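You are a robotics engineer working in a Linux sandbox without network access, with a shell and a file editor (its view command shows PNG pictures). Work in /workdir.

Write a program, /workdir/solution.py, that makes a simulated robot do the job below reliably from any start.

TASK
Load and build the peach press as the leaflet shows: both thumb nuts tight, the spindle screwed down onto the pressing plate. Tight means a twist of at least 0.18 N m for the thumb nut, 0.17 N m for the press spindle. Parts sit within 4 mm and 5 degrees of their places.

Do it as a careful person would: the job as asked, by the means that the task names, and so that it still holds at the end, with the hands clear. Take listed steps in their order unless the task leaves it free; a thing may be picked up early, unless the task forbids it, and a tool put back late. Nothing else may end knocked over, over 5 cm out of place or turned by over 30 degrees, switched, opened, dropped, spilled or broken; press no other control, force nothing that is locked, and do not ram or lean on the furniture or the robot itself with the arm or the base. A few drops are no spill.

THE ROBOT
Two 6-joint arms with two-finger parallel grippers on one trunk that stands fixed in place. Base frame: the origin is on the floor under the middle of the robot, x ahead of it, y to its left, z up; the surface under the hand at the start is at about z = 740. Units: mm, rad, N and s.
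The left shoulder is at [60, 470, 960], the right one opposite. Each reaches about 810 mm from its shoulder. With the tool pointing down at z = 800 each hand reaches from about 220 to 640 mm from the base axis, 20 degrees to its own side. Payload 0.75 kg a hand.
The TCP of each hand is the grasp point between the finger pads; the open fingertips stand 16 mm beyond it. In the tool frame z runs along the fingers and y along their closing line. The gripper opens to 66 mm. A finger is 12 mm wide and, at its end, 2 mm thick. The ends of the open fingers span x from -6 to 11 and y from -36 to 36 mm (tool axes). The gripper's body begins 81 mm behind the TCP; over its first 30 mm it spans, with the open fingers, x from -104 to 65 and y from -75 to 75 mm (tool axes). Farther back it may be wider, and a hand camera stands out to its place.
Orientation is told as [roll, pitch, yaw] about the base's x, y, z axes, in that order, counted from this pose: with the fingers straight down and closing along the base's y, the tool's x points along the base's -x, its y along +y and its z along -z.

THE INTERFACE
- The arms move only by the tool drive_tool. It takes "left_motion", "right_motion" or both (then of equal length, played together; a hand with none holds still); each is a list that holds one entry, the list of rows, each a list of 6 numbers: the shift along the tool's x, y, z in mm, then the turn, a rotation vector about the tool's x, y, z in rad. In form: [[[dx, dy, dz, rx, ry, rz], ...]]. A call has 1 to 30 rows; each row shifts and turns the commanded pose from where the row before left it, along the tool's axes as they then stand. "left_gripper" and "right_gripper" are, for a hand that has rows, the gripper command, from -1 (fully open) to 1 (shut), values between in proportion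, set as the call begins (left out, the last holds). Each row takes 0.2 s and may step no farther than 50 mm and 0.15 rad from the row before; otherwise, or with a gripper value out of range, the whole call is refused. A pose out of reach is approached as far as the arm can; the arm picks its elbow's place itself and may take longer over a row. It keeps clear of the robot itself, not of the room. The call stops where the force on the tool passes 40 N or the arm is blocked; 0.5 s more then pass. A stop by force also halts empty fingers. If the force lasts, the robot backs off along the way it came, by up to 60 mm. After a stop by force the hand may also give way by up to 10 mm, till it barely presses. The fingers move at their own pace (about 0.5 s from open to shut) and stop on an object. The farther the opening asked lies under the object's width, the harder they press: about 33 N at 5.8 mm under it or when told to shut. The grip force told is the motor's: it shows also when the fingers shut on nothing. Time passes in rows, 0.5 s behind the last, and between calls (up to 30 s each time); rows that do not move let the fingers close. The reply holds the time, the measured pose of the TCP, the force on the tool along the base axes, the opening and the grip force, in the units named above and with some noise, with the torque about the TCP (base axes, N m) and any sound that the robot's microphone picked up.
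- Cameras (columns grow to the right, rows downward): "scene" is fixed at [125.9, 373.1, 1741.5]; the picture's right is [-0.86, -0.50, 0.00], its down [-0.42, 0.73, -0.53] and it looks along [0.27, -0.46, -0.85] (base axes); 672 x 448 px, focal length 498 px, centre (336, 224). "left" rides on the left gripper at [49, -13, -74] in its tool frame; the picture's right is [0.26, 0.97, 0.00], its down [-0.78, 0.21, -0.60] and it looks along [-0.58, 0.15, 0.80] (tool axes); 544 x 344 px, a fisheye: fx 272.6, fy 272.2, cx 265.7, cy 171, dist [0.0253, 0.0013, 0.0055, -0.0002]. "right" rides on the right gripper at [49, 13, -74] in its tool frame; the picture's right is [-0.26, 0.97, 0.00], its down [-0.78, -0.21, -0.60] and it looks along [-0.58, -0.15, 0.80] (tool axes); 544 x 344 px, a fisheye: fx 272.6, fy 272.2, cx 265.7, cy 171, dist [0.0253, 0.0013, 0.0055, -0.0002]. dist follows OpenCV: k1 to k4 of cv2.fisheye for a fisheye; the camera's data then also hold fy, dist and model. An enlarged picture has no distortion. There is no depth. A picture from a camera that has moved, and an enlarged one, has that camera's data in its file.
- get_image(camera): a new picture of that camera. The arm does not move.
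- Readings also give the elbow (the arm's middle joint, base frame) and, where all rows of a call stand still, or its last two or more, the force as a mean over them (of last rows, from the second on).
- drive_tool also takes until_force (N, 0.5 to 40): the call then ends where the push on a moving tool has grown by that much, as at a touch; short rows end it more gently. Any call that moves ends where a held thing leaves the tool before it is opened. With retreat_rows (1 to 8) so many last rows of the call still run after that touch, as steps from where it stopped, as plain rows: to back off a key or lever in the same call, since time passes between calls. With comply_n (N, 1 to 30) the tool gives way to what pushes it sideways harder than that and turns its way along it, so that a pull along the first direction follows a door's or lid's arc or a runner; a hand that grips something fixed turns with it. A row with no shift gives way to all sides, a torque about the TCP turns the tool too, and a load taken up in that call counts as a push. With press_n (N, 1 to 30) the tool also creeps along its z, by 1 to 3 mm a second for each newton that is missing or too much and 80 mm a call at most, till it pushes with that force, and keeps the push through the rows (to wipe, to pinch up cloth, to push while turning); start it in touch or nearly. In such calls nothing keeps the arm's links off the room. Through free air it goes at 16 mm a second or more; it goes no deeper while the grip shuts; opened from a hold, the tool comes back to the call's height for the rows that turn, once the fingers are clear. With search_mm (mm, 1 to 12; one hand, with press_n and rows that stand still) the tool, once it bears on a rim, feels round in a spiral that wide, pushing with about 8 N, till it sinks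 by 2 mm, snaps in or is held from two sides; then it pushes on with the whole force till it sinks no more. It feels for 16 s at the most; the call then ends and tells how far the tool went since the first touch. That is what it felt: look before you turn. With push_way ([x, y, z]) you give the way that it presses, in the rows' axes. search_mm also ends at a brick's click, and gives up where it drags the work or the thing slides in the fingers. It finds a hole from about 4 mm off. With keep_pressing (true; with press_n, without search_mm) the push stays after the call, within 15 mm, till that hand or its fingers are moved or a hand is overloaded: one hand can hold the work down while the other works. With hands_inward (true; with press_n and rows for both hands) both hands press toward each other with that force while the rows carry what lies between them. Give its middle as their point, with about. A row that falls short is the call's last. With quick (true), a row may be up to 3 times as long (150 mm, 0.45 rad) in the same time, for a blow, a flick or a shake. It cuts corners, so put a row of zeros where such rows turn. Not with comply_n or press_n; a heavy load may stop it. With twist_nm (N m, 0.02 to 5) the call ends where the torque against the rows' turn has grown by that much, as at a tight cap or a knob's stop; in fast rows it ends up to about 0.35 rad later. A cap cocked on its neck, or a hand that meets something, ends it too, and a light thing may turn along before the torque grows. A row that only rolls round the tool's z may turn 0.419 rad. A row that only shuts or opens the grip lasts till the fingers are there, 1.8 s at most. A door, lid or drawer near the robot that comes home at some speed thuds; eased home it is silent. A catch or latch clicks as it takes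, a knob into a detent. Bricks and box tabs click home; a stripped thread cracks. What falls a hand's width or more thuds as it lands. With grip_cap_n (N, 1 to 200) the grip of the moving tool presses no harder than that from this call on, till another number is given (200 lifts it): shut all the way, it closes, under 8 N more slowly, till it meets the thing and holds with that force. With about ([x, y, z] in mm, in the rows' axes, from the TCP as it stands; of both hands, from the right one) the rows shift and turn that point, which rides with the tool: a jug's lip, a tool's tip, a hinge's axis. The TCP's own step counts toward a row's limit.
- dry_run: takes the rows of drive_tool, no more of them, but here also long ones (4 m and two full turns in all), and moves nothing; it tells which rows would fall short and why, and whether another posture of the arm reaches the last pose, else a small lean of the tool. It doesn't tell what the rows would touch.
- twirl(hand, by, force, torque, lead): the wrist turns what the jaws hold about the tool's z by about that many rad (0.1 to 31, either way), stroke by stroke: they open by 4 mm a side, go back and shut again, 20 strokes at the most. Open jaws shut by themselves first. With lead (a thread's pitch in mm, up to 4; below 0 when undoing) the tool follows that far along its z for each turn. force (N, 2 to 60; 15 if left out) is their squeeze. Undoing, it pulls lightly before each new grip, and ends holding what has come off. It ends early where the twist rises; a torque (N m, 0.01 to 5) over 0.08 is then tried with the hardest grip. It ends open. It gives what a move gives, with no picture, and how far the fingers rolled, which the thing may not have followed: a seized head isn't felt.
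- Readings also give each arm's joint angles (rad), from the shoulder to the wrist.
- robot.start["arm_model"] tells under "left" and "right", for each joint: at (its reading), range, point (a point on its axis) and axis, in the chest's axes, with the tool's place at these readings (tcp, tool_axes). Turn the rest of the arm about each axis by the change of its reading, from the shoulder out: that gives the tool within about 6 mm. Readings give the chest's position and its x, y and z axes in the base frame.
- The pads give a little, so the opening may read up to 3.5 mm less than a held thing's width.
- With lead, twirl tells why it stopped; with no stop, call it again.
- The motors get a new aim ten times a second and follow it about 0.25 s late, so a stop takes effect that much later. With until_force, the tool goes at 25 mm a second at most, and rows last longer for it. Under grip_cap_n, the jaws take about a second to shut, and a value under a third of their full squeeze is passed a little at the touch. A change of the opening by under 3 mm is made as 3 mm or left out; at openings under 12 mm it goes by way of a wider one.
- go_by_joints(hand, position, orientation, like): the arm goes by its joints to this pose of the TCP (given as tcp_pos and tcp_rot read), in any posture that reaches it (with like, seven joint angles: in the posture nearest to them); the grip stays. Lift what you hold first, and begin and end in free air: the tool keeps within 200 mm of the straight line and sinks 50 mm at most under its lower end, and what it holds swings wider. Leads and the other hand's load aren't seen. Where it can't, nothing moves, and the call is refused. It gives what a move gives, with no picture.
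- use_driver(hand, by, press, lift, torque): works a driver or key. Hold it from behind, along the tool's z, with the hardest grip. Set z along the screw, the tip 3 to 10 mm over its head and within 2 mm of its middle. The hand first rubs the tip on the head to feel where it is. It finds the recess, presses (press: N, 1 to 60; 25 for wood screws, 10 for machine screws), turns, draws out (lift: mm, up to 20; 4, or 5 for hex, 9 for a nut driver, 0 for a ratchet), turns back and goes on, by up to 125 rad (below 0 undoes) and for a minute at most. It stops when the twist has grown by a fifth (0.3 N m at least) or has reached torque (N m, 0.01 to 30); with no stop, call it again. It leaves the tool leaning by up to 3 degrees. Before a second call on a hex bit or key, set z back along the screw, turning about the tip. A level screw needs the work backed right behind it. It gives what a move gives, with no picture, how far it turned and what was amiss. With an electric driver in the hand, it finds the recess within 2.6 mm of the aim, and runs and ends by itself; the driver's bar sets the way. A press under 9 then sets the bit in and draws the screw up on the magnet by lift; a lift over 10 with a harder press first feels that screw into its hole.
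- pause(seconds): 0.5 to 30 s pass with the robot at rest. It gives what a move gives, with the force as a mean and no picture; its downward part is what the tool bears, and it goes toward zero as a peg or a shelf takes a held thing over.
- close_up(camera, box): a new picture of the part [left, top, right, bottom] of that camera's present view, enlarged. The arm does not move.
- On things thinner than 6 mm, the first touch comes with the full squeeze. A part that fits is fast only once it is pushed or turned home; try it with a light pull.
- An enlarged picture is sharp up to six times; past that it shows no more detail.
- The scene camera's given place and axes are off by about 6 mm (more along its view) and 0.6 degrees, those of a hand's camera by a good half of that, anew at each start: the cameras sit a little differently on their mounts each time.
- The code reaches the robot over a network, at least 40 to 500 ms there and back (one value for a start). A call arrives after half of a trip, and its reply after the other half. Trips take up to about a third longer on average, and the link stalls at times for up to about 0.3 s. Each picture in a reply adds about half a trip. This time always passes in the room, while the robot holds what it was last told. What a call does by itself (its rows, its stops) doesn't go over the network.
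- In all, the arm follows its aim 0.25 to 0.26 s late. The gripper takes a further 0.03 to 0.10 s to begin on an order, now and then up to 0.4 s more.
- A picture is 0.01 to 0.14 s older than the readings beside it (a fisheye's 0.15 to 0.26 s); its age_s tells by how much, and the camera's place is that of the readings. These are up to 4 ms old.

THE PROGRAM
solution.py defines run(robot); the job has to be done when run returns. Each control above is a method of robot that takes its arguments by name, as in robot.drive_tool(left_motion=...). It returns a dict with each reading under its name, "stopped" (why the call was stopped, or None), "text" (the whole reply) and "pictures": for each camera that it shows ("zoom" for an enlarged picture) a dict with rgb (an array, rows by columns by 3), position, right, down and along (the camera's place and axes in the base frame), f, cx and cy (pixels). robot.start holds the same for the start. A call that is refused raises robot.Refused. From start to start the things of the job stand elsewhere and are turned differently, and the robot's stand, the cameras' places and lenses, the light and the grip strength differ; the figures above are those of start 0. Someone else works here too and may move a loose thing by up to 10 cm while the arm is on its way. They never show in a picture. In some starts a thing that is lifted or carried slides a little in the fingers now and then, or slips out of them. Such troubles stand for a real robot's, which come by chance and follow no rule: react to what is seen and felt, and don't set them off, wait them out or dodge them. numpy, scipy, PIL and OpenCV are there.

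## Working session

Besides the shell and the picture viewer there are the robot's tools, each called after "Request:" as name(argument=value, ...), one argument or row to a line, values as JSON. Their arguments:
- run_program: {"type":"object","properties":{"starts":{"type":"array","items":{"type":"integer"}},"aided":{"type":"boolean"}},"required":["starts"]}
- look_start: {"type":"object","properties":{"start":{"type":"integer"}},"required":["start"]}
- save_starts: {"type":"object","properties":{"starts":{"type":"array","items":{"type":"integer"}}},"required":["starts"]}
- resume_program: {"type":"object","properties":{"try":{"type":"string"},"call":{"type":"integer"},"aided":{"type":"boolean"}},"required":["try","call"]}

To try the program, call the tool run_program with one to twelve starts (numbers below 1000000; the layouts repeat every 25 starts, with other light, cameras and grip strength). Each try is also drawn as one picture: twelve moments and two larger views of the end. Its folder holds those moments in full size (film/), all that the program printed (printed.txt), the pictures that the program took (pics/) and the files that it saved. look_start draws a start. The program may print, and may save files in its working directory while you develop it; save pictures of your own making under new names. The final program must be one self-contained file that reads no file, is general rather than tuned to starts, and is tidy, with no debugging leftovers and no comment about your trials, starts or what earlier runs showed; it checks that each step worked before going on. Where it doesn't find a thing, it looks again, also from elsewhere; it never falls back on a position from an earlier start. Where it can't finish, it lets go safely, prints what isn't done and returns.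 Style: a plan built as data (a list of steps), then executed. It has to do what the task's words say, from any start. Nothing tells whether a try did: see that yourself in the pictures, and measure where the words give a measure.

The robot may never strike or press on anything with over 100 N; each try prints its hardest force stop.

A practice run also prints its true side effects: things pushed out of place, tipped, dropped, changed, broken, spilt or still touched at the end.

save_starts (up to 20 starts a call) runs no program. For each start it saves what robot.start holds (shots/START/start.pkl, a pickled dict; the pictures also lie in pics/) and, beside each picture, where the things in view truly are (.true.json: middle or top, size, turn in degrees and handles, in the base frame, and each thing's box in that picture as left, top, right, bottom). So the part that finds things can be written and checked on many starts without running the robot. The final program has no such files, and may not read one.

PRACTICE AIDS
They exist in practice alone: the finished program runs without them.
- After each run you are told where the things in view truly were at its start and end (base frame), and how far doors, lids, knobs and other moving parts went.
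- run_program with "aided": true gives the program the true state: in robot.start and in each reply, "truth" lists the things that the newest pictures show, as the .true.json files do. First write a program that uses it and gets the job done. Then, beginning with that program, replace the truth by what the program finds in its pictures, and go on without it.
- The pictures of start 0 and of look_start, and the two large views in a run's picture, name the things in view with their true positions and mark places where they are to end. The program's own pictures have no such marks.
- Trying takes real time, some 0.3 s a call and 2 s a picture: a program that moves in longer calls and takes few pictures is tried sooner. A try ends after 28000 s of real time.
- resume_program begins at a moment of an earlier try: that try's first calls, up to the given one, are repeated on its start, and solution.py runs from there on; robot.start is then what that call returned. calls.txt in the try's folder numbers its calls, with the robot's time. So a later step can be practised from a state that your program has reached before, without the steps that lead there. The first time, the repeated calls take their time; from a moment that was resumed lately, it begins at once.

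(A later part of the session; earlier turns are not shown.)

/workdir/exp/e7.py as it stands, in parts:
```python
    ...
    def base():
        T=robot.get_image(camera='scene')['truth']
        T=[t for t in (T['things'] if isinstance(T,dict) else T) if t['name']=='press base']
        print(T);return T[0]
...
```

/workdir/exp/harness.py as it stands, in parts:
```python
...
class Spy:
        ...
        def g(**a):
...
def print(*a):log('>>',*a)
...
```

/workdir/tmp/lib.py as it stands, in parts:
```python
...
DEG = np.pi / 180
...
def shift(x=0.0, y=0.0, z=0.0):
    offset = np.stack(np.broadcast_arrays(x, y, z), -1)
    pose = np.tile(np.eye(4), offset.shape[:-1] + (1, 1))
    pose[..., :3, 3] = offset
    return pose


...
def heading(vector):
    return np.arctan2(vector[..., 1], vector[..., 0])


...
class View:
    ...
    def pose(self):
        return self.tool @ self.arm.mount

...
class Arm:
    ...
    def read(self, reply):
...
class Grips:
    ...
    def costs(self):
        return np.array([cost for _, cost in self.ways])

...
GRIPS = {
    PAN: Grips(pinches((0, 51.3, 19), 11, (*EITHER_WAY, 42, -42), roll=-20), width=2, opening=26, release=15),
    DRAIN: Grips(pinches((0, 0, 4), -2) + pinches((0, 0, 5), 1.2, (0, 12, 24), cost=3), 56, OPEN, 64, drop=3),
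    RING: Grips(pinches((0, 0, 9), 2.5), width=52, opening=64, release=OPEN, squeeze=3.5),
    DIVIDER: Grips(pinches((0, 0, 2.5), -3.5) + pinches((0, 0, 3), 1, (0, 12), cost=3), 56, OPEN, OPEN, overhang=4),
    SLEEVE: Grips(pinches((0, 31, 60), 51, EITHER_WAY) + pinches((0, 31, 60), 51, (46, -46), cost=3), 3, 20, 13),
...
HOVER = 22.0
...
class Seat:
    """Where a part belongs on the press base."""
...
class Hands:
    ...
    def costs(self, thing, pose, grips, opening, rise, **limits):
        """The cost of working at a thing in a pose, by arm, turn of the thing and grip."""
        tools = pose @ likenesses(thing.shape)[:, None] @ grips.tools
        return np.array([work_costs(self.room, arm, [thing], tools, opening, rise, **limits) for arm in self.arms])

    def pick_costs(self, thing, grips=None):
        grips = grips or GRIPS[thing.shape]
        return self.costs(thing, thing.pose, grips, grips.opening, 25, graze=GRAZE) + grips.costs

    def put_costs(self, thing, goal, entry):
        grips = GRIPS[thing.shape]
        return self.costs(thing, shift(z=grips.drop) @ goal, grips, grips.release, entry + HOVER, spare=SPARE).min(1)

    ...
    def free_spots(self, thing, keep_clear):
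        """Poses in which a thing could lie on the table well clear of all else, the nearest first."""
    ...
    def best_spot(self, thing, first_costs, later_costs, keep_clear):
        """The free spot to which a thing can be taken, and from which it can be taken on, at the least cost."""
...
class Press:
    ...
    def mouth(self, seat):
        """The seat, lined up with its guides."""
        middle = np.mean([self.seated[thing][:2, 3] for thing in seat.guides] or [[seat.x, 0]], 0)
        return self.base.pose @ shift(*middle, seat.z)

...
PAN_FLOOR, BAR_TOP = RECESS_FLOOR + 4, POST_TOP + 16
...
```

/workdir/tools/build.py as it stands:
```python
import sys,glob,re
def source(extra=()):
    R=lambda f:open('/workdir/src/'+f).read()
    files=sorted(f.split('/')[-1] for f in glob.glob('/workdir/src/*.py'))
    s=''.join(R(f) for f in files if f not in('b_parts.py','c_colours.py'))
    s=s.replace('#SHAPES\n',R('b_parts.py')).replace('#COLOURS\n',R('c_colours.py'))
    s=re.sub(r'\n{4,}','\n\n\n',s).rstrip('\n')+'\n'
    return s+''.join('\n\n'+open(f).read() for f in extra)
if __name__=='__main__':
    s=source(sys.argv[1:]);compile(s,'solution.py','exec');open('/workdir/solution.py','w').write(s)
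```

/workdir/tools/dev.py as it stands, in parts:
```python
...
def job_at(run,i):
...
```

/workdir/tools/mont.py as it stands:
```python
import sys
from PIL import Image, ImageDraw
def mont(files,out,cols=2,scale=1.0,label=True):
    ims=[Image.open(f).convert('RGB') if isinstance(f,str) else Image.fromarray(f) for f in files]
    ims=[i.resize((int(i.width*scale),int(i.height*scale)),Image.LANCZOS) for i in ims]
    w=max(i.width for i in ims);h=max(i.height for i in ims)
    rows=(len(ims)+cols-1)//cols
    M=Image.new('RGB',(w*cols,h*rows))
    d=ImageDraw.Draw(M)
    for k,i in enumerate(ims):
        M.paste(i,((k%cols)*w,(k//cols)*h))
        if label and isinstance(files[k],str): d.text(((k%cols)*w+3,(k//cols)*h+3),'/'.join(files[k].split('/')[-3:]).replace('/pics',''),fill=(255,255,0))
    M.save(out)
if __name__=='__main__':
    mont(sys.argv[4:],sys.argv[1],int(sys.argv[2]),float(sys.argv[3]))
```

```bash
cd /workdir && cat src/e_room.py | sed -n 1,169p; sed -n 36,100p src/f_finding.py
```

```text
# ---------------------------------------------------------------- room to move

# Cuts through a finger along the tool's z: (z, least x, greatest x, thickness).
FINGER = [(14.5, -3, 8, 3), (11, -4.5, 9.5, 4.5), (6, -6, 11, 6.5), (0, -8, 13, 9), (-9, -12, 16, 13),
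          (-19, -16, 19, 18), (-31, -21, 22, 22), (-45, -27, 27, 27), (-60, -27, 27, 28)]


def hand_spheres(opening):
    """Spheres (x, y, z, radius) that fill the gripper, the fingertips first and with the least to spare."""
    spheres = [(x, side * (opening + thick) / 2, z, thick / 2) for z, low, high, thick in FINGER for side in (-1, 1)
               for x in (low + thick / 2, (low + high) / 2, high - thick / 2)]
    spheres += [(x, y, -83, 15) for x in (-9, 9) for y in range(-66, 67, 22)]
    spheres += [(48, y, -82, 20) for y in (-18, 0, 18)]
    spheres += [(x, y, -114, 24) for x in (-102, -84) for y in (-13, 13)]
    spheres += [(0, 0, z, 33) for z in (-140, -170, -200)] + [(-20, 0, -110, 30), (-60, 0, -114, 27)]
    spheres = np.array(spheres, float)
    spheres[:, 3] += np.interp(spheres[:, 2], [-80, -20, 5], [4, 1.5, 0])
    return spheres


TIP_SPHERES = 36
UPPER_ARM_SPHERES = np.array([(0, 0, 0, 55), (ELBOW_OFFSET, 0, 0, 50)])
FOREARM_SPHERES = np.array([(0, 0, -back, 34) for back in range(0, 241, 40)], float)


def arm_spheres(arm, joints, hand):
    """The centres and the radii of the spheres of a hand and of its arm."""
    links = list(zip(arm.frames(joints), (UPPER_ARM_SPHERES, FOREARM_SPHERES, hand)))[::-1]
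    return (np.concatenate([carry(frame, spheres[:, :3]) for frame, spheres in links], -2),
            np.concatenate([spheres[:, 3] for _, spheres in links]))


class Room:
    """The table and all that is known to stand on it."""

    def __init__(self, arms, things):
        self.arms, self.things = arms, things
        self.front, self.right = 300.0, -610.0
        self.floor = TABLE + 265

    def others(self, *left_out):
        return [thing for thing in self.things if thing.pose is not None and thing not in left_out]

    def resting_places(self, thing, low, high, raised):
        """The places in a rectangle where a thing could lie: on the table beside the others, or on top of them."""
        places, others = patch(thing.shape, low, high, TABLE), self.others(thing)
        margin = 0.3 * min(thing.shape.radius, 30)
        if raised:
            levels = spots([0], [0], 0) + np.arange(150, 0, -4)[:, None] * [0, 0, 1]
            borne = gap_to(others, places[:, None] + levels, margin) < margin
            return (places + levels[borne.argmax(1)] - [0, 0, margin - 2])[borne.any(1)]
        parts = [other for other in others if thing.shape in GRIPS and other.shape not in TRAYS]
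        parts += [Thing('', BEHIND_LEAFLET, other.pose) for other in others if other.shape is LEAFLET]
        return places[gap_to(parts, places + [0, 0, 8], margin) > margin]

    def bears(self, thing, pose):
        """Whether a thing in a pose touches the table or another thing."""
        points = carry(pose, thing.shape.creases[:, 0])
        return min(points[:, 2].min() - TABLE, gap_to(self.others(thing), points, 6).min()) < 6

    def bed(self, thing):
        """Slides a thing along the line of sight onto what bears it, as one picture tells distance poorly."""
        shape, others = thing.shape, self.others(thing)
        rest = min(thing.rests, key=lambda pose: (round(abs(lean(pose) - lean(thing.pose)) / 0.4), pose[2, 3]))
        if shape not in GRIPS or abs(lean(rest) - lean(thing.pose)) > 0.08 + shape.wobble:
            return
        column = shift(*thing.middle[:2], TABLE + np.arange(PEDESTAL) + 0.5)[:, :3, 3]
        ground = TABLE + sum((tray.distance(column) < 0).sum() for tray in others if tray.shape in (DISH, BOARD))
        points = carry(thing.pose, shape.creases[::3, 0])
        if (shape.wobble < 0.02 and ground > TABLE) or all(other.distance(points).min() > 4 for other in others):
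            axis, pivot = unit(np.cross([0, 0, 1], thing.pose[:3, 2])), shift(*thing.middle)
            levelled = pivot @ pose_of(np.r_[0, 0, 0, axis * (lean(rest) - lean(thing.pose))]) @ invert(pivot)
            sight = thing.middle - thing.seen_from
            height = ground + carry(rest, shape.middle[None])[0, 2] - thing.middle[2]
            if abs(height) < 25:
                thing.pose = shift(*sight * height / sight[2]) @ levelled @ thing.pose
        elif lean(rest) < 0.1:
            backs = shift(*np.outer(unit(thing.seen_from - thing.middle), np.arange(0, 6, 0.5)))
            sunk = np.min([other.distance(carry(backs, points)).min(1) for other in others], 0)
            thing.pose = backs[np.minimum(sunk, 0).argmax()] @ thing.pose

    @contextmanager
    def minding(self, arm, joints):
        """Counts an arm that stands still in a posture among the things."""
        spheres = np.column_stack(arm_spheres(arm, joints, hand_spheres(arm.opening)))
        self.things.append(Thing('arm', Shape([Balls(spheres)]), shift()))
        try:
            yield
        finally:
            self.things.pop()

    def gaps(self, arm, joints, opening=None, left_out=()):
        """How far each of an arm's spheres is from all else; with no opening given, the hand is taken as it is."""
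        hand = hand_spheres(arm.opening if opening is None else opening)
        if opening is None and arm.held:
            load = carry(arm.in_hand, arm.held.shape.creases[::3, 0])
            hand, left_out = np.vstack([hand, np.c_[load, np.zeros(len(load))]]), [arm.held, *left_out]
        centres, radii = arm_spheres(arm, joints, hand)
        x, y, z = np.moveaxis(centres, -1, 0)
        trunk = corner_distance(x - 178, z - 828)
        column = corner_distance(np.hypot(x - arm.shoulder[0], y - arm.shoulder[1]) - 110, z - 900)
        things = gap_to(self.others(*left_out), centres, radii + 30)
        least = np.minimum.reduce([z - self.floor, y - self.right + 20, trunk, column, things])
        return np.minimum(least - radii, 30.0)

    def clearance(self, arm, joints, opening=None, left_out=()):
        return self.gaps(arm, joints, opening, left_out).min(-1)

    def way_up(self, arm, joints, extra):
        """The postures straight up from one, to `extra` mm over where the hand is in the open, if the arm can."""
        path = arm.solve(shift(z=np.arange(0, 241, 10)) @ arm.tool(joints))
        gaps = self.clearance(arm, path)
        fine = (joint_margin(path) > -0.1) & (gaps > min(gaps[0] - 1, 5))
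        fine[1:] &= np.abs(np.diff(path, axis=0)).max(1) < 0.2
        fine[0] = True
        path, gaps = path[np.minimum.accumulate(fine)], gaps[np.minimum.accumulate(fine)]
        return path[:np.argmax(np.minimum(gaps, 19)) + 1 + extra // 10]

    def arc(self, arm, start, goal):
        """A way through the joint angles, raised at the shoulder by as much as it takes to be clear."""
        share = np.linspace(0, 1, 61)[:, None]
        ends = self.clearance(arm, np.array([start, goal])) - 2
        for lift in np.array([0, 2, 4, 7, 10, 14, 20, 30, 42, 56]) * DEG:
            for wait in (0.0, 0.15, 0.25) if lift else (0.0,):
                progress = np.clip((share - wait) / (1 - 2 * wait), 0, 1)
                path = start + (goal - start) * (3 - 2 * progress) * progress ** 2
                path[:, 1:2] -= lift * np.sin(np.pi / 2 * np.minimum(4 * np.minimum(share, 1 - share), 1))
                places = arm.tool(path)[:, :3, 3]
                needed = np.minimum(ends[0] + 0.1 * length(places - places[0]),
                                    ends[1] + 0.1 * length(places - places[-1]))
                if path[:, 1].min() > JOINT_LOW[1] and (self.clearance(arm, path) >= np.minimum(needed, 22)).all():
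                    return path[1:]
        return None

    def way(self, arm, goal, headroom):
        """The three legs of a way to a posture: straight up into the open, across, and straight down."""
        first = [int(np.clip(TABLE + 60 + headroom - arm.tool(end)[2, 3], 0, headroom)) for end in (arm.joints, goal)]
        for extra_up, extra_down in (first, (0, 0), (30, 30), (0, 80), (80, 0), (80, 80), (160, 160)):
            up, down = self.way_up(arm, arm.joints, extra_up), self.way_up(arm, goal, extra_down)[::-1]
            across = self.arc(arm, up[-1], down[0])
            if across is not None:
                return up[1:], across, down[1:]
        return None

    def travel(self, arm, goal, must=True):
        """Takes the arm to a posture, a load on a low way; after a stop it goes on higher and more slowly."""
        for headroom, pace in ((0, 30) if arm.held else (40, 42), (80, 18), (240, 12)):
            legs = self.way(arm, goal, headroom)
            if legs is None:
                break
            if not arm.aim_known:
                arm.take_aim()
            if all(arm.follow(leg, min(pace, limit)) for leg, limit in zip(legs, (15, pace, 12)) if len(leg)):
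                return True
            print(f'The {arm.side} arm was stopped on its way.')
        if must:
            raise Trouble(f'the {arm.side} arm has no clear way')
        return False

    def park(self, arm):
        posture = arm.solve(shift(*arm.shoulder + [320, 0, 125]) @ DOWN)
        if np.abs(arm.joints - posture).max() > 0.1:
            self.travel(arm, posture)

    def make_way(self, arm):
        for other in self.arms:
            if other is not arm:
                self.park(other)
class Scout:
    """Finds the things in the arms' pictures, and calibrates the arms on the press base."""

    def __init__(self, arms, room, base):
        self.arms, self.room, self.base = arms, room, base
        self.sightings = []
        self.mirages = []   # where a shape seemed to be, but was not on a closer look

    def survey(self, stations):
        views = []
        for arm in self.arms:
            self.room.make_way(arm)
            for x, y, tilt in stations:
                tool = shift(x, y * np.sign(arm.shoulder[1]), 1090) @ pointing(0, tilt * DEG)
                self.room.travel(arm, arm.solve(tool))
                views.append(arm.look())
            self.room.park(arm)
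            if arm.table_colour is None:
                arm.table_colour = table_colour(views[-len(stations):])
        return views

    def clashes(self, thing, pose):
        """Whether a thing in a pose would be where another is, or where it was seen not to be."""
        points = carry(pose, thing.shape.creases[:, 0])
        middle = carry(pose, thing.shape.middle[None])[0]
        depth = 3.5 if thing.shape in GRIPS else 7.0
        twins = [carry(self.base.pose @ solid.pose, thing.shape.middle[None])[0]
                 for solid in self.base.shape.solids if getattr(solid, 'shape', None) is thing.shape]
        twins += [place for shape, place in self.mirages if shape is thing.shape]
        return (any(length(middle - twin) < 14 for twin in twins)
                or any((other.distance(points) < -depth).mean() > 0.06
                       or max(thing.shape.radius, other.shape.radius) < 70 and length(middle - other.middle) < 22
                       for other in self.room.others(thing)))

    def find(self, thing, views, area=WHOLE_TABLE, spread=None, raised=False):
        """Looks for a thing all over an area, on the table or `raised` on others; gives it a pose if it is there.

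        With a `spread` of its own, for an arm not yet calibrated or a fallen thing, a single view has to do.
        """
        shape, others = thing.looks, self.room.others(thing)
        places, rests = self.room.resting_places(thing, *area, raised), thing.bare_rests if raised else thing.rests
        found = [(score, view, pose) for view in views for score, pose in likely_poses(view, shape, rests, places)]
        found = [entry for entry in sorted(found, key=lambda entry: -entry[0])
                 if raised or not self.clashes(thing, entry[2])]
        best, best_merit = None, 0.42
        for _, view, pose in found[:8]:
            first = fit(view, shape, pose, spread or doubt(shape, 2 + shape.radius / 18), others)
            if (first.merit < 0.35 or self.clashes(thing, first.pose)
                    or shape in TRAYS and not view.shows(first.pose, shape, 0.45)
                    or raised and not self.room.bears(thing, first.pose)):
                continue
            merits = [first.merit]
            if not spread:
                witnesses = [other for other in views if other is not view and other.shows(first.pose, shape)]
                checks = [fit(other, shape, first.pose, doubt(shape, 2.5), others) for other in witnesses[:3]]
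                merits += [check.merit for check in checks if check.share > 0.6]
            merit = (sum(merits) + 0.4) / (len(merits) + 1)
            if merit > best_merit:
                best, best_merit, thing.seen_from = first.pose, merit, view.eye
            if best_merit > 0.66:
                break
        if best is not None:
            thing.pose, thing.merit = best, best_merit
        return best is not None
```

```bash
cd /workdir && grep -v "examine\|~ look" runs/056_start58/log.txt | awk -F'[][ ]' '$2>=85 && $2<=512' | cut -c1-150 | grep -v "measure_load\|measure PRESS" | head -60
```

```text
[89 140s 262] found press base [548, 9, 812]; leaflet [767, 26, 872]; cross bar [396, -44, 748]; first peach ring [344, -304, 750]; second peach ring 
[89 140s 262] == 1 bring the base within reach
[94 177s 303]   recheck BAR e0.88 p1.00 s0.83 moved [ 1.1  0.7 -0.7] [1.5 0.  0.1] truth [ 5.5 -9.1 -0.7]
[108 191s 310]   grip right 29.5 30.3 tilt 0 q [0.9, 0.91, 1.12, 0.06, 1.1, -0.81]
[122 209s 326]   recheck BAR e0.89 p1.00 s0.80 moved [-0.3  0.  -0.6] [ 0.4  0.1 -0.3] truth [ 2.  -9.7 -0.4]
[128 228s 346]   recheck SPINDLE e0.80 p0.99 s1.00 moved [ 0.6  1.5 -0.3] [ 0.9  0.2 -9.5] truth [  5.2 -11.4  -0.5]
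[145 245s 354]   grip right 48.8 30.1 tilt 27 q [0.37, 0.71, 1.59, 0.71, 0.75, 1.56]
[159 262s 370]   recheck SPINDLE e0.78 p1.00 s1.00 moved [ 0.3 -0.3 -0.5] [0.4 0.9 2.6] truth [  3.9 -12.2  -0.2]
[165 277s 385]   recheck NUT e0.84 p0.72 s1.00 moved [-0.3  1.3  0.3] [-0. -0. -0.] truth [ 4.5 -7.7  0.8]
[176 290s 392]   grip right 28.7 30.1 tilt 13 q [0.82, 0.66, 1.66, 0.01, 1.04, -0.13]
[192 311s 412]   recheck NUT e0.88 p0.92 s1.00 moved [-0.4 -0.6  0.4] [ 0.1 -0.2 -0. ] truth [ 7.5 -8.9  0.9]
[198 328s 425]   find_base BASE e0.79 p0.91 s0.80 moved [-0.6  0.1  0.1] [-0.   0.1 -0.2] truth [  6.1 -12.6   0.6]
[200 331s 427]     pull True [574.   92.7 809. ] [571.3  94.  802. ] F [-8.5  5.4  4. ] 43.9
[205 336s 430]   grip left 15.5 30.0 tilt 51 q [-0.46, 0.97, 1.16, -1.08, 0.8, 1.73]
[206 341s 435] !! drive_tool ['stops so far: 1', 'stopped in row 20 (left hand): the arm was blocked; the commanded pose is now the measured one']
[206 341s 435]     pull False [506.   63.  794.4] [351.2 -43.5 794.5] F [-2.9 -2.8  0.8] 12.7
[207 346s 440]     pull True [371.8 -36.8 796.1] [348.4 -46.6 794.5] F [ 2.5 10.9 -0.3] 6.8
[221 370s 456]   find_base BASE e0.68 p1.00 s0.45 moved [ 0.1  0.7 -0.1] [ 0.2 -0.1 -0.3] truth [ 5.  -9.4  0.8]
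[223 372s 458]     pull True [368.7 -10.9 801.7] [368.7 -10.9 804. ] F [-7.7 -7.9  3.1] 43.7
[226 376s 460]   grip right 15.7 29.9 tilt 42 q [0.77, 0.79, 1.45, 1.06, 0.83, -1.75]
[227 377s 462]     pull True [339.9 -26.3 793.1] [334.7 -26.6 793.9] F [14.5 13.4 -8.8] 15.7
[235 388s 472] == 2 juice pan into the base
[241 401s 481]   recheck PAN e0.72 p0.93 s0.91 moved [ 2.2 -0.6 -0.6] [-0.   0.2 -0. ] truth [10.2 -9.1 -0.1]
[252 411s 487]   grip left 3.5 30.0 tilt 25 q [-0.73, 0.87, 1.25, 0.03, 1.5, 2.13]
[260 426s 503]   measure BASE e0.44 p0.96 s0.20 moved [ 0.3  0.2 -1.2] [ 0.1 -0.1  0.3] truth [ 5.1 -9.4 -0.7]
[260 426s 504]   measure BASE e0.45 p0.96 s0.20 moved [ 0.5  0.4 -2.1] [ 0.1 -0.7  0. ] truth [ 5.3 -9.9 -1.6]
[265 431s 510]   measure BASE e0.52 p0.78 s0.22 moved [ 0.1  0.2 -1.3] [-0.3  0.2 -0.4] truth [ 3.9 -9.7 -0.8]
[282 447s 527]   measure BASE e0.74 p0.67 s0.12 moved [ 0.3  0.3 -0.5] [0.3 0.1 0.2] truth [ 4.1 -9.3  0. ]
[282 447s 527]   is_seated PAN e0.74 p0.79 s0.92 moved [-1.2 -0.7 -0.3] [-0.1 -0.2  0. ] truth [ 4.2 -9.2 -0.2]
[282 447s 527] == 3 drain plate onto the pin
[288 458s 538]   recheck DRAIN e0.94 p1.00 s1.00 moved [ 0.   1.2 -1.4] [0.1 0.2 0. ] truth [ 11.4 -10.8  -1.6]
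[298 469s 545]   grip left 54.5 29.5 tilt 1 q [-0.28, 0.95, 1.0, 0.07, 1.24, 0.79]
[301 472s 557] >> drain plate: the drain plate cannot be passed to the other hand
[317 497s 580]   recheck DRAIN e0.91 p1.00 s1.00 moved [-0.7  0.5 -3.2] [0.3 0.3 0. ] truth [  8.2 -10.7  -2.1]
[319 499s 581] >> drain plate: looking for it again
[331 522s 599]   recheck DRAIN e0.91 p0.86 s1.00 moved [ 0.2 -0.5 -0.8] [-0.   0.1 -0. ] truth [  8.7 -10.4  -1. ]
[346 539s 609]   grip right 54.1 30.1 tilt 34 q [1.08, 1.15, 0.77, -0.38, 0.73, -2.27]
[362 565s 638]   recheck DRAIN e0.88 p1.00 s1.00 moved [ 0.1 -0.2 -0.4] [-0.1 -0.  -0. ] truth [ -0.5 -10.5  -0.3]
[368 572s 644]   recheck DRAIN e0.89 p0.98 s1.00 moved [-0.2 -0.1  0. ] [ 0.1 -0.1  0. ] truth [ -0.2 -10.5  -0.2]
[385 589s 653]   grip right 53.2 29.5 tilt 0 q [-0.15, 0.51, 1.97, 0.07, 0.67, -0.09]
[412 619s 687]   is_seated DRAIN e0.86 p1.00 s0.84 moved [-0.2 -1.5 -1.5] [ 0.6 -0.7 -0. ] truth [ 5.6 -9.1 -0.6]
[412 619s 687] == 4 first peach ring
[418 629s 694]   recheck RING e0.93 p0.65 s1.00 moved [0.2 1.4 1.9] [-0.   0.1 -0. ] truth [ 2.4 -8.6 -0.1]
[430 643s 704]   grip right 49.0 2.9 tilt 12 q [0.56, 0.49, 2.0, 0.01, 0.86, -0.12]
[453 669s 734]   is_seated RING e0.94 p0.73 s1.00 moved [-1.  -1.7 -1.1] [-1.   1.1  0. ] truth [ 5.8 -9.   0.1]
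[453 669s 734] == 5 divider plate
[460 683s 744]   recheck DIVIDER e0.82 p0.75 s1.00 moved [ 1.2  1.4 -1. ] [ 0. -0. -0.] truth [ 12.2 -11.1   0. ]
[471 694s 751]   grip left 54.3 29.5 tilt 1 q [-0.13, 0.91, 1.07, 0.08, 1.2, -0.11]
[474 697s 762] >> divider plate: the divider plate cannot be passed to the other hand
[488 720s 782]   recheck DIVIDER e0.80 p0.94 s1.00 moved [-0.2 -0.3 -2.7] [-0.   0.2 -0. ] truth [13.5 -9.8 -0.2]
[490 722s 783] >> divider plate: looking for it again
[499 735s 795]   recheck DIVIDER e0.76 p0.91 s1.00 moved [ 0.   0.1 -0.8] [0.  0.1 0. ] truth [ 13.1 -10.    0.2]
[508 745s 802]   grip left 54.2 30.2 tilt 0 q [-0.04, 0.64, 1.69, 0.07, 0.87, -0.02]
[511 748s 814] >> divider plate: the divider plate cannot be passed to the other hand
```

View /workdir/runs/056_start58/film.png

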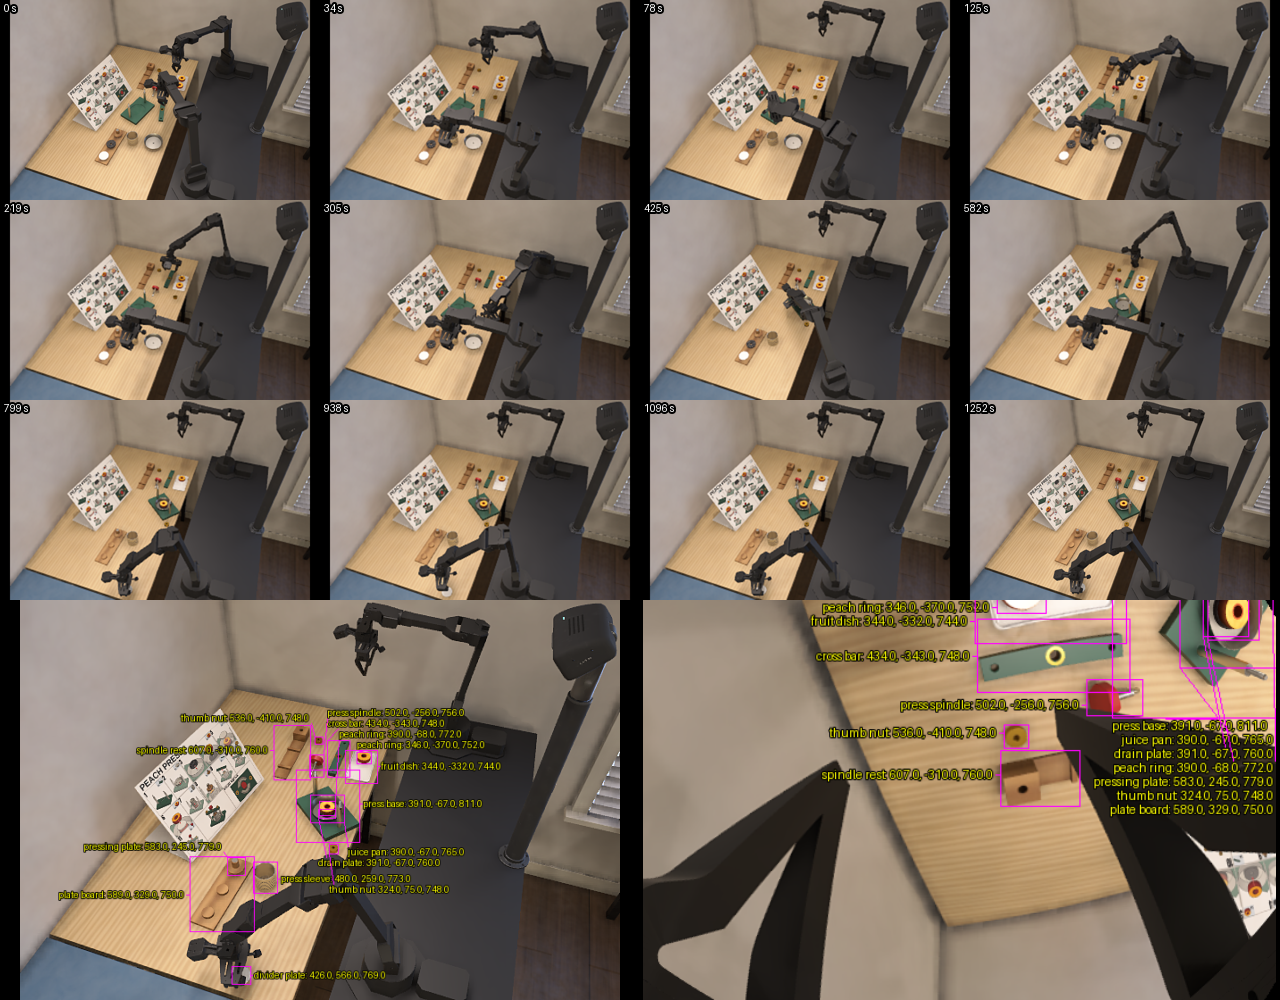

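```bash
cd /workdir && cat tools/dev.py | cut -c1-220; cat tools/plan_all.py | cut -c1-200; sed -n 391,500p src/h_builder.py
```

```text
import sys,glob,pickle,time,types
sys.path.insert(0,'/workdir/tools')
from build import source
from mont import mont
open('/workdir/tmp/lib.py','w').write(source());sys.path.insert(0,'/workdir/tmp')
from lib import *
np.set_printoptions(precision=2,suppress=True,linewidth=200)
DATA={int(f.split('start')[1].split('/')[0]):f for f in sorted(glob.glob('/workdir/runs/01[34]*/data.pkl'))}
def load(s,cal=True):
    D=pickle.load(open(DATA[s],'rb'));st=dict(D['start']);st['pictures']=D['lens'];st.setdefault('left_joint angles',[0]*7);st.setdefault('right_joint angles',[0]*7);rb=types.SimpleNamespace(start=st)
    arms={k:Arm(rb,k) for k in SHOULDERS};V=[]
    for sh in D['shots'][1:]:
        p=dict(sh['pic']);p['rgb']=cv2.imdecode(p['png'],1);a=arms[sh['side']];a.opening=sh['opening'];a.joints=arm_joints(a.given_root,camera_pose(p)@invert(a.given_mount));v=View(p,a);v.tag=sh['tag'];v.info=sh;V.append
    for a in arms.values():
        a.table_colour=table_colour([v for v in V if v.arm is a and v.tag=='survey'])
    if cal:
        C=pickle.load(open(f'/workdir/tmp/cal{s}.pkl','rb'))
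        for k,a in arms.items():a.correct(C[k]);a.mount_doubt=1.
        D['base']=C['base']
    return D,arms,V
def truth(D,name): return [t for t in D['truth'] if t['name']==name]
def tpose(t): return shift(*t['centre'][:2],TABLE)@turn('z',t['yaw']*DEG)
def draw(v,shape,pose,s=1,others=(),im=None,col=(255,0,255)):
    if im is None: im=cv2.resize(v.rgb,None,fx=s,fy=s,interpolation=cv2.INTER_CUBIC)
    k=Sketch(v,shape,pose,others)
    for u,w in k.pixels(pose,k.edges[:,0]):
        if abs(u)<2000 and abs(w)<2000: cv2.circle(im,(int(((u+.5)*s-.5)*16),int(((w+.5)*s-.5)*16)),18,col,-1,cv2.LINE_AA,4)
    return im
NAMES={'press base':BASE,'juice pan':PAN,'drain plate':DRAIN,'peach ring':RING,'divider plate':DIVIDER,'press sleeve':SLEEVE,'pressing plate':PRESSER,'cross bar':BAR,'thumb nut':NUT,'press spindle':SPINDLE,'fruit dish':D
def job_at(run,i):
    S=pickle.load(open(f'/workdir/runs/{run}/state{i}.pkl','rb'));st={'pictures':{a['side']:a['lens'] for a in S['arms']}}
    for a in S['arms']:
        for k,v in(('_tcp_pos',[400,0,1000]),('_tcp_rot',[0,0,0]),('_opening',66),('_ft_force',[0]*3),('_ft_torque',[0]*3),('_joint angles',[0]*7)):st[a['side']+k]=v
    job=Job(types.SimpleNamespace(start=st))
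    for a,d in zip(job.arms,S['arms']):a.__dict__.update(d);a.held=d['held'] and job.named[d['held']]
    for k,p in S['poses'].items():job.named[k].pose=p
    for k,p in S['seated'].items():job.named[k].pose=job.base.pose@p;job.press.add(job.named[k])
    job.room.front,job.room.right,job.room.floor=S['room'];return job
def fit_view(F):
    a=types.SimpleNamespace(opening=F['opening'],joints=None,tool=lambda j=None:F['tool'],mount=F['mount'],mount_doubt=1.2,table_colour=F['colour'],side=F['side'])
    return View(dict(rgb=cv2.imdecode(F['png'],1),f=F['f'],cx=F['c'][0],cy=F['c'][1]),a)
def fits(run): return pickle.load(open(f'/workdir/runs/{run}/fits.pkl','rb'))
# offline feasibility of the plan on the true layouts
exec(open('/workdir/tools/dev.py').read())
from layouts import layout
import builtins,lib
def make(s):
    st=pickle.load(open(f'/workdir/shots/{s}/start.pkl','rb'));job=Job(types.SimpleNamespace(start=st));T=layout(s);used=[]
    for th in list(job.room.things):
        c=[t for t in T if NAMES.get(t['name']) is th.shape and t not in used]
        if not c: job.room.things.remove(th);continue
        t=c[0];used.append(t);m=np.array(t['centre']);R=turn('z',t['yaw']*DEG)
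        if th.shape is LEAFLET: job.room.things.remove(th);continue
        if th.shape is SPINDLE:R=R@turn('y',t['tilt']*DEG)
        th.pose=shift(*m)@R@shift(*-th.shape.middle)
        if th.shape in(BASE,DISH,BOARD,REST):th.pose[2,3]=TABLE
    xs=[carry(t.pose,t.shape.creases[:,0])[:,0].min() for t in job.room.things];job.room.front=max(165,min(xs)-45);job.room.right=-660;job.room.floor=TABLE
    return job
if __name__=='__main__':
  for s in map(int,sys.argv[1:]):
    t0=time.time();job=make(s);h=Hauler(job.hands,job.base);out=[f'{s}: base {job.base.pose[:2,3].round()} awk {h.awkwardness(job.base.pose):.1f}']
    for _ in range(4):
        p=h.next_pull()
        if p is None:break
        post,target,things,arm,wrist=p
        job.base.pose=pulled(job.base.pose,post,target[None],TRAILS[1])[0,-1]
        for t in things:job.room.things.remove(t)
        out.append(f'pull {arm.side[0]} ->{job.base.pose[:2,3].round()} {[t.name for t in things]} awk {h.awkwardness(job.base.pose):.1f}')
    for title,action,d in PLAN[2:-1]:
        th=job.named[d['name']];seat=Seat(th,d['z'],d.get('x',0),[job.named[o] for o in d.get('guides',())],d.get('entry',0));g=GRIPS[th.shape]
        goal=job.press.mouth(seat);here=th in job.room.things
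        if not here:job.room.things.append(th)
        pose0=th.pose;put=job.hands.put_costs(th,goal,seat.entry);tag=th.name.split()[0][:3]+th.name.split()[-1][:3]
        if not np.isfinite(put).any():out.append(f'{tag}:NOPUT')
        elif here:
            pk=job.hands.pick_costs(th).min(1)
            if not np.isfinite(pk).any():
                w=min(job.hands.rakes(th),key=lambda w:w[0],default=[np.inf]*4);out.append(f'{tag}:NOPICK rake {w[0]:.1f}')
                if np.isfinite(w[0]):th.pose=w[3]@th.pose;out.append(f'then {job.hands.pick_costs(th).min():.1f}')
            elif not np.isfinite(pk+put).any():out.append(f'{tag}:aside({job.hands.best_spot(th,pk,put,())[0]:.1f})')
            elif (pk+put).min()>9:out.append(f'{tag}:{(pk+put).min():.0f}')
        th.pose=goal
        if d.get('thread'):
            try:
                sc=Screwing(job.hands,job.press,th,d['thread'])
                if sc.last-sc.first<5:out.append(f'{tag}:stroke{sc.last-sc.first:.1f}')
            except Trouble:out.append(f'{tag}:NOSCREW')
            th.pose=shift(z=d['thread'].home-d['z'])@goal
        job.press.add(th)
    print(' | '.join(out),f'({time.time()-t0:.0f}s)',flush=True)


def pulled(pose, post, targets, trail, stages=9):
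    """The poses that the base goes through while a post is pulled straight to each target."""
    start = carry(pose, np.array([[post, 0, 0]]))[0, :2]
    ways = (targets - start)[:, None] * np.linspace(0, 1, stages)[:, None]
    yaw = heading(pose[:3, 0])
    aside = wrap(yaw + np.pi * (post < 0) - heading(ways[:, -1:]))
    yaws = yaw - aside + 2 * np.arctan(np.tan(aside / 2) * np.exp(-length(ways) / trail))
    return shift(*np.moveaxis(start + ways, -1, 0), TABLE) @ turn('z', yaws) @ shift(-post)


class Hauler:
    """Pulls the base by a post to where the arms can work on it."""

    def __init__(self, hands, base):
        self.hands, self.room, self.arms, self.base = hands, hands.room, hands.arms, base

    def awkwardness(self, poses):
        """How badly the base would stand: the nuts and spindle need an upright hand, the parts an arm on their side."""
        shoulders = np.array([arm.shoulder[:2] for arm in self.arms])
        screws = carry(poses, spots((*POSTS, 0), [0], 0))[..., None, :2]
        far = length(screws - shoulders)
        cost = (np.maximum(far.min(-1) - 515, 0) / 32) ** 2 + 30 * np.maximum(far.min(-1) - 560, 0).clip(0, 100) ** 0.5
        cost = cost.sum(-1)
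        for thing in self.room.others():
            if thing.shape in GRIPS:
                fetch, screwed = length(thing.middle[:2] - shoulders), thing.shape is NUT
                put = far[..., :2, :].max(-2) + 110 if screwed else far[..., 2, :]
                stretch = np.maximum(np.maximum(put, fetch * (fetch > 690)) - 610, 0)
                direct = (stretch / 110) ** 2 + 9 * (put > 675) + 9 * (fetch > 720)
                cost = cost + np.minimum(direct.min(-1), 2.5)
        corners = carry(poses, spots((-100, 100), (-65, 65), 0))
        return cost + np.maximum(self.room.front + 12 - corners[..., 0].min(-1), 0)

    def in_the_way(self, thing, poses):
        """Whether the base would come too close to a thing on each of these ways."""
        points = carry(thing.pose, thing.shape.creases[::len(thing.shape.creases) // 40, 0])

        def gap(frames):
            local = np.abs(carry(invert(frames), points[points[:, 2] < TABLE + 160]))
            return corner_distance(local[..., 0] - 100, local[..., 1] - 65).min(-1)

        needed = np.minimum(gap(self.base.pose) - 2 + 25 * np.linspace(0, 1, poses.shape[-3]), 14)
        return (gap(poses) < needed).any((0, -1))

    def pulls(self):
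        """All pulls as (cost, post, target, things in the way), the cheapest first."""
        targets = np.array(grid(np.arange(180, 640, 18.0), np.arange(-380, 380, 18.0))).T
        options = []
        for post in POSTS:
            poses = np.array([pulled(self.base.pose, post, targets, trail) for trail in TRAILS])
            ends = self.awkwardness(poses[:, :, -1])
            far = length(targets - carry(self.base.pose, np.array([[post, 0, 0]]))[0, :2])
            costs = (ends.max(0) + ends[1]) / 2 + length(poses[1, :, -1, :3, 3] - self.base.pose[:3, 3]) / 200
            costs += np.abs(wrap(heading(poses[0, :, -1, :3, 0]) - heading(poses[2, :, -1, :3, 0]))) * 2
            chosen = np.flatnonzero((costs < self.awkwardness(self.base.pose)) & (far > 12))
            hit = {thing: self.in_the_way(thing, poses[:, chosen]) for thing in self.room.others(self.base)}
            for number, index in enumerate(chosen):
                things = [thing for thing in hit if hit[thing][number]]
                if all(thing.shape in GRIPS for thing in things):
                    options.append((costs[index] + 1.5 * len(things), post, targets[index], things))
        return sorted(options, key=lambda option: option[0])

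    def grip_for(self, post, target, left_out):
        """The arm and the tool pose that can hold the post all along the pull, with a finger behind it; or None."""
        start = self.base.pose
        way = unit(target - carry(start, np.array([[post, 0, 0]]))[0, :2])
        stages = pulled(start, post, target[None] + 10 * way, TRAILS[1], 4)[0]
        places = carry(stages, np.array([[post, 0, PULL_HEIGHT - 8]]))[:, 0]
        turns = pointing(*grid(np.radians(range(0, 360, 10)), np.radians([34, 42, 52]), [0, np.pi])) @ shift(-2, 0, -2)
        square = np.abs(turns[:, :2, 1] @ way)
        costs = np.tile(np.where(square > 0.78, 40 * (1 - square), np.inf), (len(self.arms), 1))
        for self.base.pose, place in zip(stages, places):
            for side, arm in enumerate(self.arms):
                open_ways = np.isfinite(costs[side])
                costs[side, open_ways] += work_costs(self.room, arm, left_out, shift(*place) @ turns[open_ways], 44, 0)
        self.base.pose = start
        side, best = np.unravel_index(costs.argmin(), costs.shape)
        return (self.arms[side], turns[best]) if np.isfinite(costs.min()) else None

    def next_pull(self):
        """The best pull that an arm can make, or None if the base stands well enough."""
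        now = self.awkwardness(self.base.pose)
        for cost, post, target, things in self.pulls()[:150:3]:
            grip = cost < now - 1.5 and self.grip_for(post, target, things)
            if grip:
                return post, target, things, *grip
        return None

    def pull(self, post, target, arm, wrist):
        def holding():
            return shift(*carry(self.base.pose, np.array([[post, 0, PULL_HEIGHT]]))[0]) @ wrist

        self.room.make_way(arm)
        self.room.travel(arm, arm.solve(holding() @ shift(z=-STAND_OFF)))
        expected = holding()
        if not self.find_base(arm, 3) or length(holding()[:3, 3] - expected[:3, 3]) > 8:
            return
        arm.grip(44)
        arm.straight(holding() @ shift(z=-15), 10)
        arm.settle(holding(), across=1.5, upright=2.5, spin=3 * DEG, tries=5)
        arm.grip(0)
        if 11 < arm.opening < 19:
            start, sag = arm.tool(), arm.sag.copy()
            origin = reached = carry(self.base.pose, np.array([[post, 0, 0]]))[0, :2]
            for lead in (10, 14, 18, 22, 26, 30):
                if (target - reached) @ unit(target - origin) < 3 or arm.opening < 11:
                    break
                arm.straight(shift(*target - origin + lead * unit(target - reached)) @ start, 9)
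```

```bash
cd /workdir && cat > tmp/t58.py <<'E'
exec(open('/workdir/tools/dev.py').read())
for i,name,z,e in((3,'drain plate',PAN_FLOOR,7),(5,'divider plate',PAN_FLOOR+24,0)):
    job=job_at('056_start58',i);h=job.hands;th=job.named[name];print(name,th.middle,job.base.pose[:2,3],heading(job.base.pose[:3,0])/DEG,job.room.front)
    seat=Seat(th,z,entry=e);g=GRIPS[th.shape]
    put=h.put_costs(th,job.press.mouth(seat),e)+g.sight_costs;print('put',put);pk=h.pick_costs(th).min(1);print('pick',pk)
    import lib
    for sp in (0.09,0.05,0.0):
        print(sp,h.costs(th,shift(z=g.drop)@job.press.mouth(seat),g,g.release,e+HOVER,spare=sp).min(1)[0])
    c,spot,p=h.best_spot(th,pk,put,());print(c,spot if spot is None else spot[:2,3])
    S=h.free_spots(th,());print(len(S))
    later=put+g.costs
    for s in S:
        if abs(s[1,3])<200:
            a=h.put_costs(th,shift(z=g.overhang)@s,0);t=h.costs(th,s,g,g.opening,25).min(1)
            print(s[:2,3].round(),round((pk+a).min(),1),round((later+t).min(),1),end=' | ')
    print()
E
python tmp/t58.py
```

```text
drain plate [600.35 317.   763.8 ] [394.88 -76.61] 137.51488793080307 268.0
put [[ inf  inf  inf  inf  inf  inf  inf  inf  inf  inf  inf  inf  inf  inf  inf  inf]
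 [1.42 1.42  inf 1.42  inf  inf  inf  inf  inf  inf 1.38 1.38  inf 1.45 3.08  inf]]
pick [[0.7  0.7  0.7  0.75 0.98 0.98 1.32 1.29 1.98 1.87 3.67 3.67 3.68 3.73 3.95 3.95]
 [ inf  inf  inf  inf  inf  inf  inf  inf  inf  inf  inf  inf  inf  inf  inf  inf]]
0.09 [inf inf inf inf inf inf inf inf inf inf inf inf inf inf inf inf]
0.05 [inf inf inf inf inf inf inf inf inf inf inf inf inf inf inf inf]
0.0 [ inf  inf  inf 2.87  inf  inf  inf  inf  inf  inf  inf  inf  inf 2.84  inf  inf]
inf [508. 383.]
117
[578. 138.] 1.9 inf | [648. 138.] 2.9 inf | [543. 138.] 1.5 inf | [508. 138.] 1.6 inf | [613. 103.] 2.5 inf | [578. 103.] 1.8 inf | [438. 173.] 1.5 inf | [648. 103.] 3.9 inf | [473. 138.] 1.5 inf | [543. 103.] 1.6 inf | [508. 103.] 1.4 inf | [438. 138.] 1.4 inf | [403. 173.] 1.4 inf | [473. 103.] 1.4 inf | [613.  68.] 2.6 inf | [578.  68.] 2.1 inf | [648.  68.] inf inf | [543.  68.] 1.8 inf | [508.  68.] 1.6 inf | [403. 138.] 1.4 inf | [438. 103.] 1.4 inf | [368. 173.] 1.4 inf | [473.  68.] 1.4 inf | [613.  33.] inf inf | [578.  33.] 2.6 inf | [543.  33.] 2.0 inf | [403. 103.] 1.4 8.2 | [368. 138.] 1.4 inf | [438.  68.] 1.4 7.9 | [508.  33.] 1.7 8.3 | [333. 173.] 1.4 inf | [473.  33.] 1.6 7.7 | [613.  -2.] inf inf | [578.  -2.] 4.2 inf | [333. 138.] 1.4 7.9 | [543.  -2.] 2.6 8.2 | [508.  -2.] 2.1 7.6 | [613. -37.] inf inf | [578. -37.] inf 8.3 | [543. -37.] 4.1 7.8 | [613. -72.] inf inf | [578. -72.] inf 7.7 | [ 613. -107.] inf 7.6 | [ 578. -107.] inf 6.5 | 
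divider plate [605.98 401.58 763.  ] [394.83 -75.63] 136.9321773655032 268.0
put [[ inf  inf  inf  inf  inf  inf  inf  inf  inf  inf  inf  inf  inf  inf]
 [1.06 1.06 1.58 1.08 2.18  inf  inf  inf  inf  inf 0.99 0.99 1.5  0.98]]
pick [[0.62 0.62 0.69 0.75 0.98 0.98 1.31 1.29 1.75 1.9  3.59 3.59 3.66 3.73]
 [ inf  inf  inf  inf  inf  inf  inf  inf  inf  inf  inf  inf  inf  inf]]
0.09 [inf inf inf inf inf inf inf inf inf inf inf inf inf inf]
0.05 [ inf  inf  inf  inf  inf  inf 2.73 2.42 2.04 1.94  inf  inf  inf 2.17]
0.0 [ inf  inf  inf 2.33  inf  inf 2.73 2.42 2.04 1.94  inf  inf  inf 2.17]
inf [438.  68.]
117
[578. 138.] 1.9 inf | [648. 138.] 2.9 inf | [543. 138.] 1.5 inf | [508. 138.] 1.5 inf | [438. 173.] 1.4 inf | [473. 138.] 1.4 inf | [613. 103.] 2.5 inf | [578. 103.] 1.8 inf | [648. 103.] 3.7 inf | [543. 103.] 1.6 inf | [403. 173.] 1.4 inf | [438. 138.] 1.3 inf | [508. 103.] 1.4 inf | [473. 103.] 1.4 inf | [368. 173.] 1.3 inf | [403. 138.] 1.3 inf | [613.  68.] 2.6 inf | [578.  68.] 2.1 inf | [648.  68.] inf inf | [543.  68.] 1.7 inf | [438. 103.] 1.3 inf | [508.  68.] 1.6 inf | [368. 138.] 1.3 inf | [333. 173.] 1.3 inf | [473.  68.] 1.4 inf | [403. 103.] 1.4 inf | [613.  33.] inf inf | [578.  33.] 2.6 inf | [438.  68.] 1.4 inf | [543.  33.] 2.0 inf | [333. 138.] 1.3 inf | [508.  33.] 1.7 inf | [473.  33.] 1.6 inf | [613.  -2.] inf inf | [578.  -2.] 4.0 inf | [543.  -2.] 2.5 inf | [508.  -2.] 2.1 inf | [613. -37.] inf inf | [578. -37.] inf inf | [543. -37.] 3.9 inf | [613. -72.] inf inf | [578. -72.] inf inf | [ 613. -107.] inf inf | [ 578. -107.] inf 6.1 | 
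```

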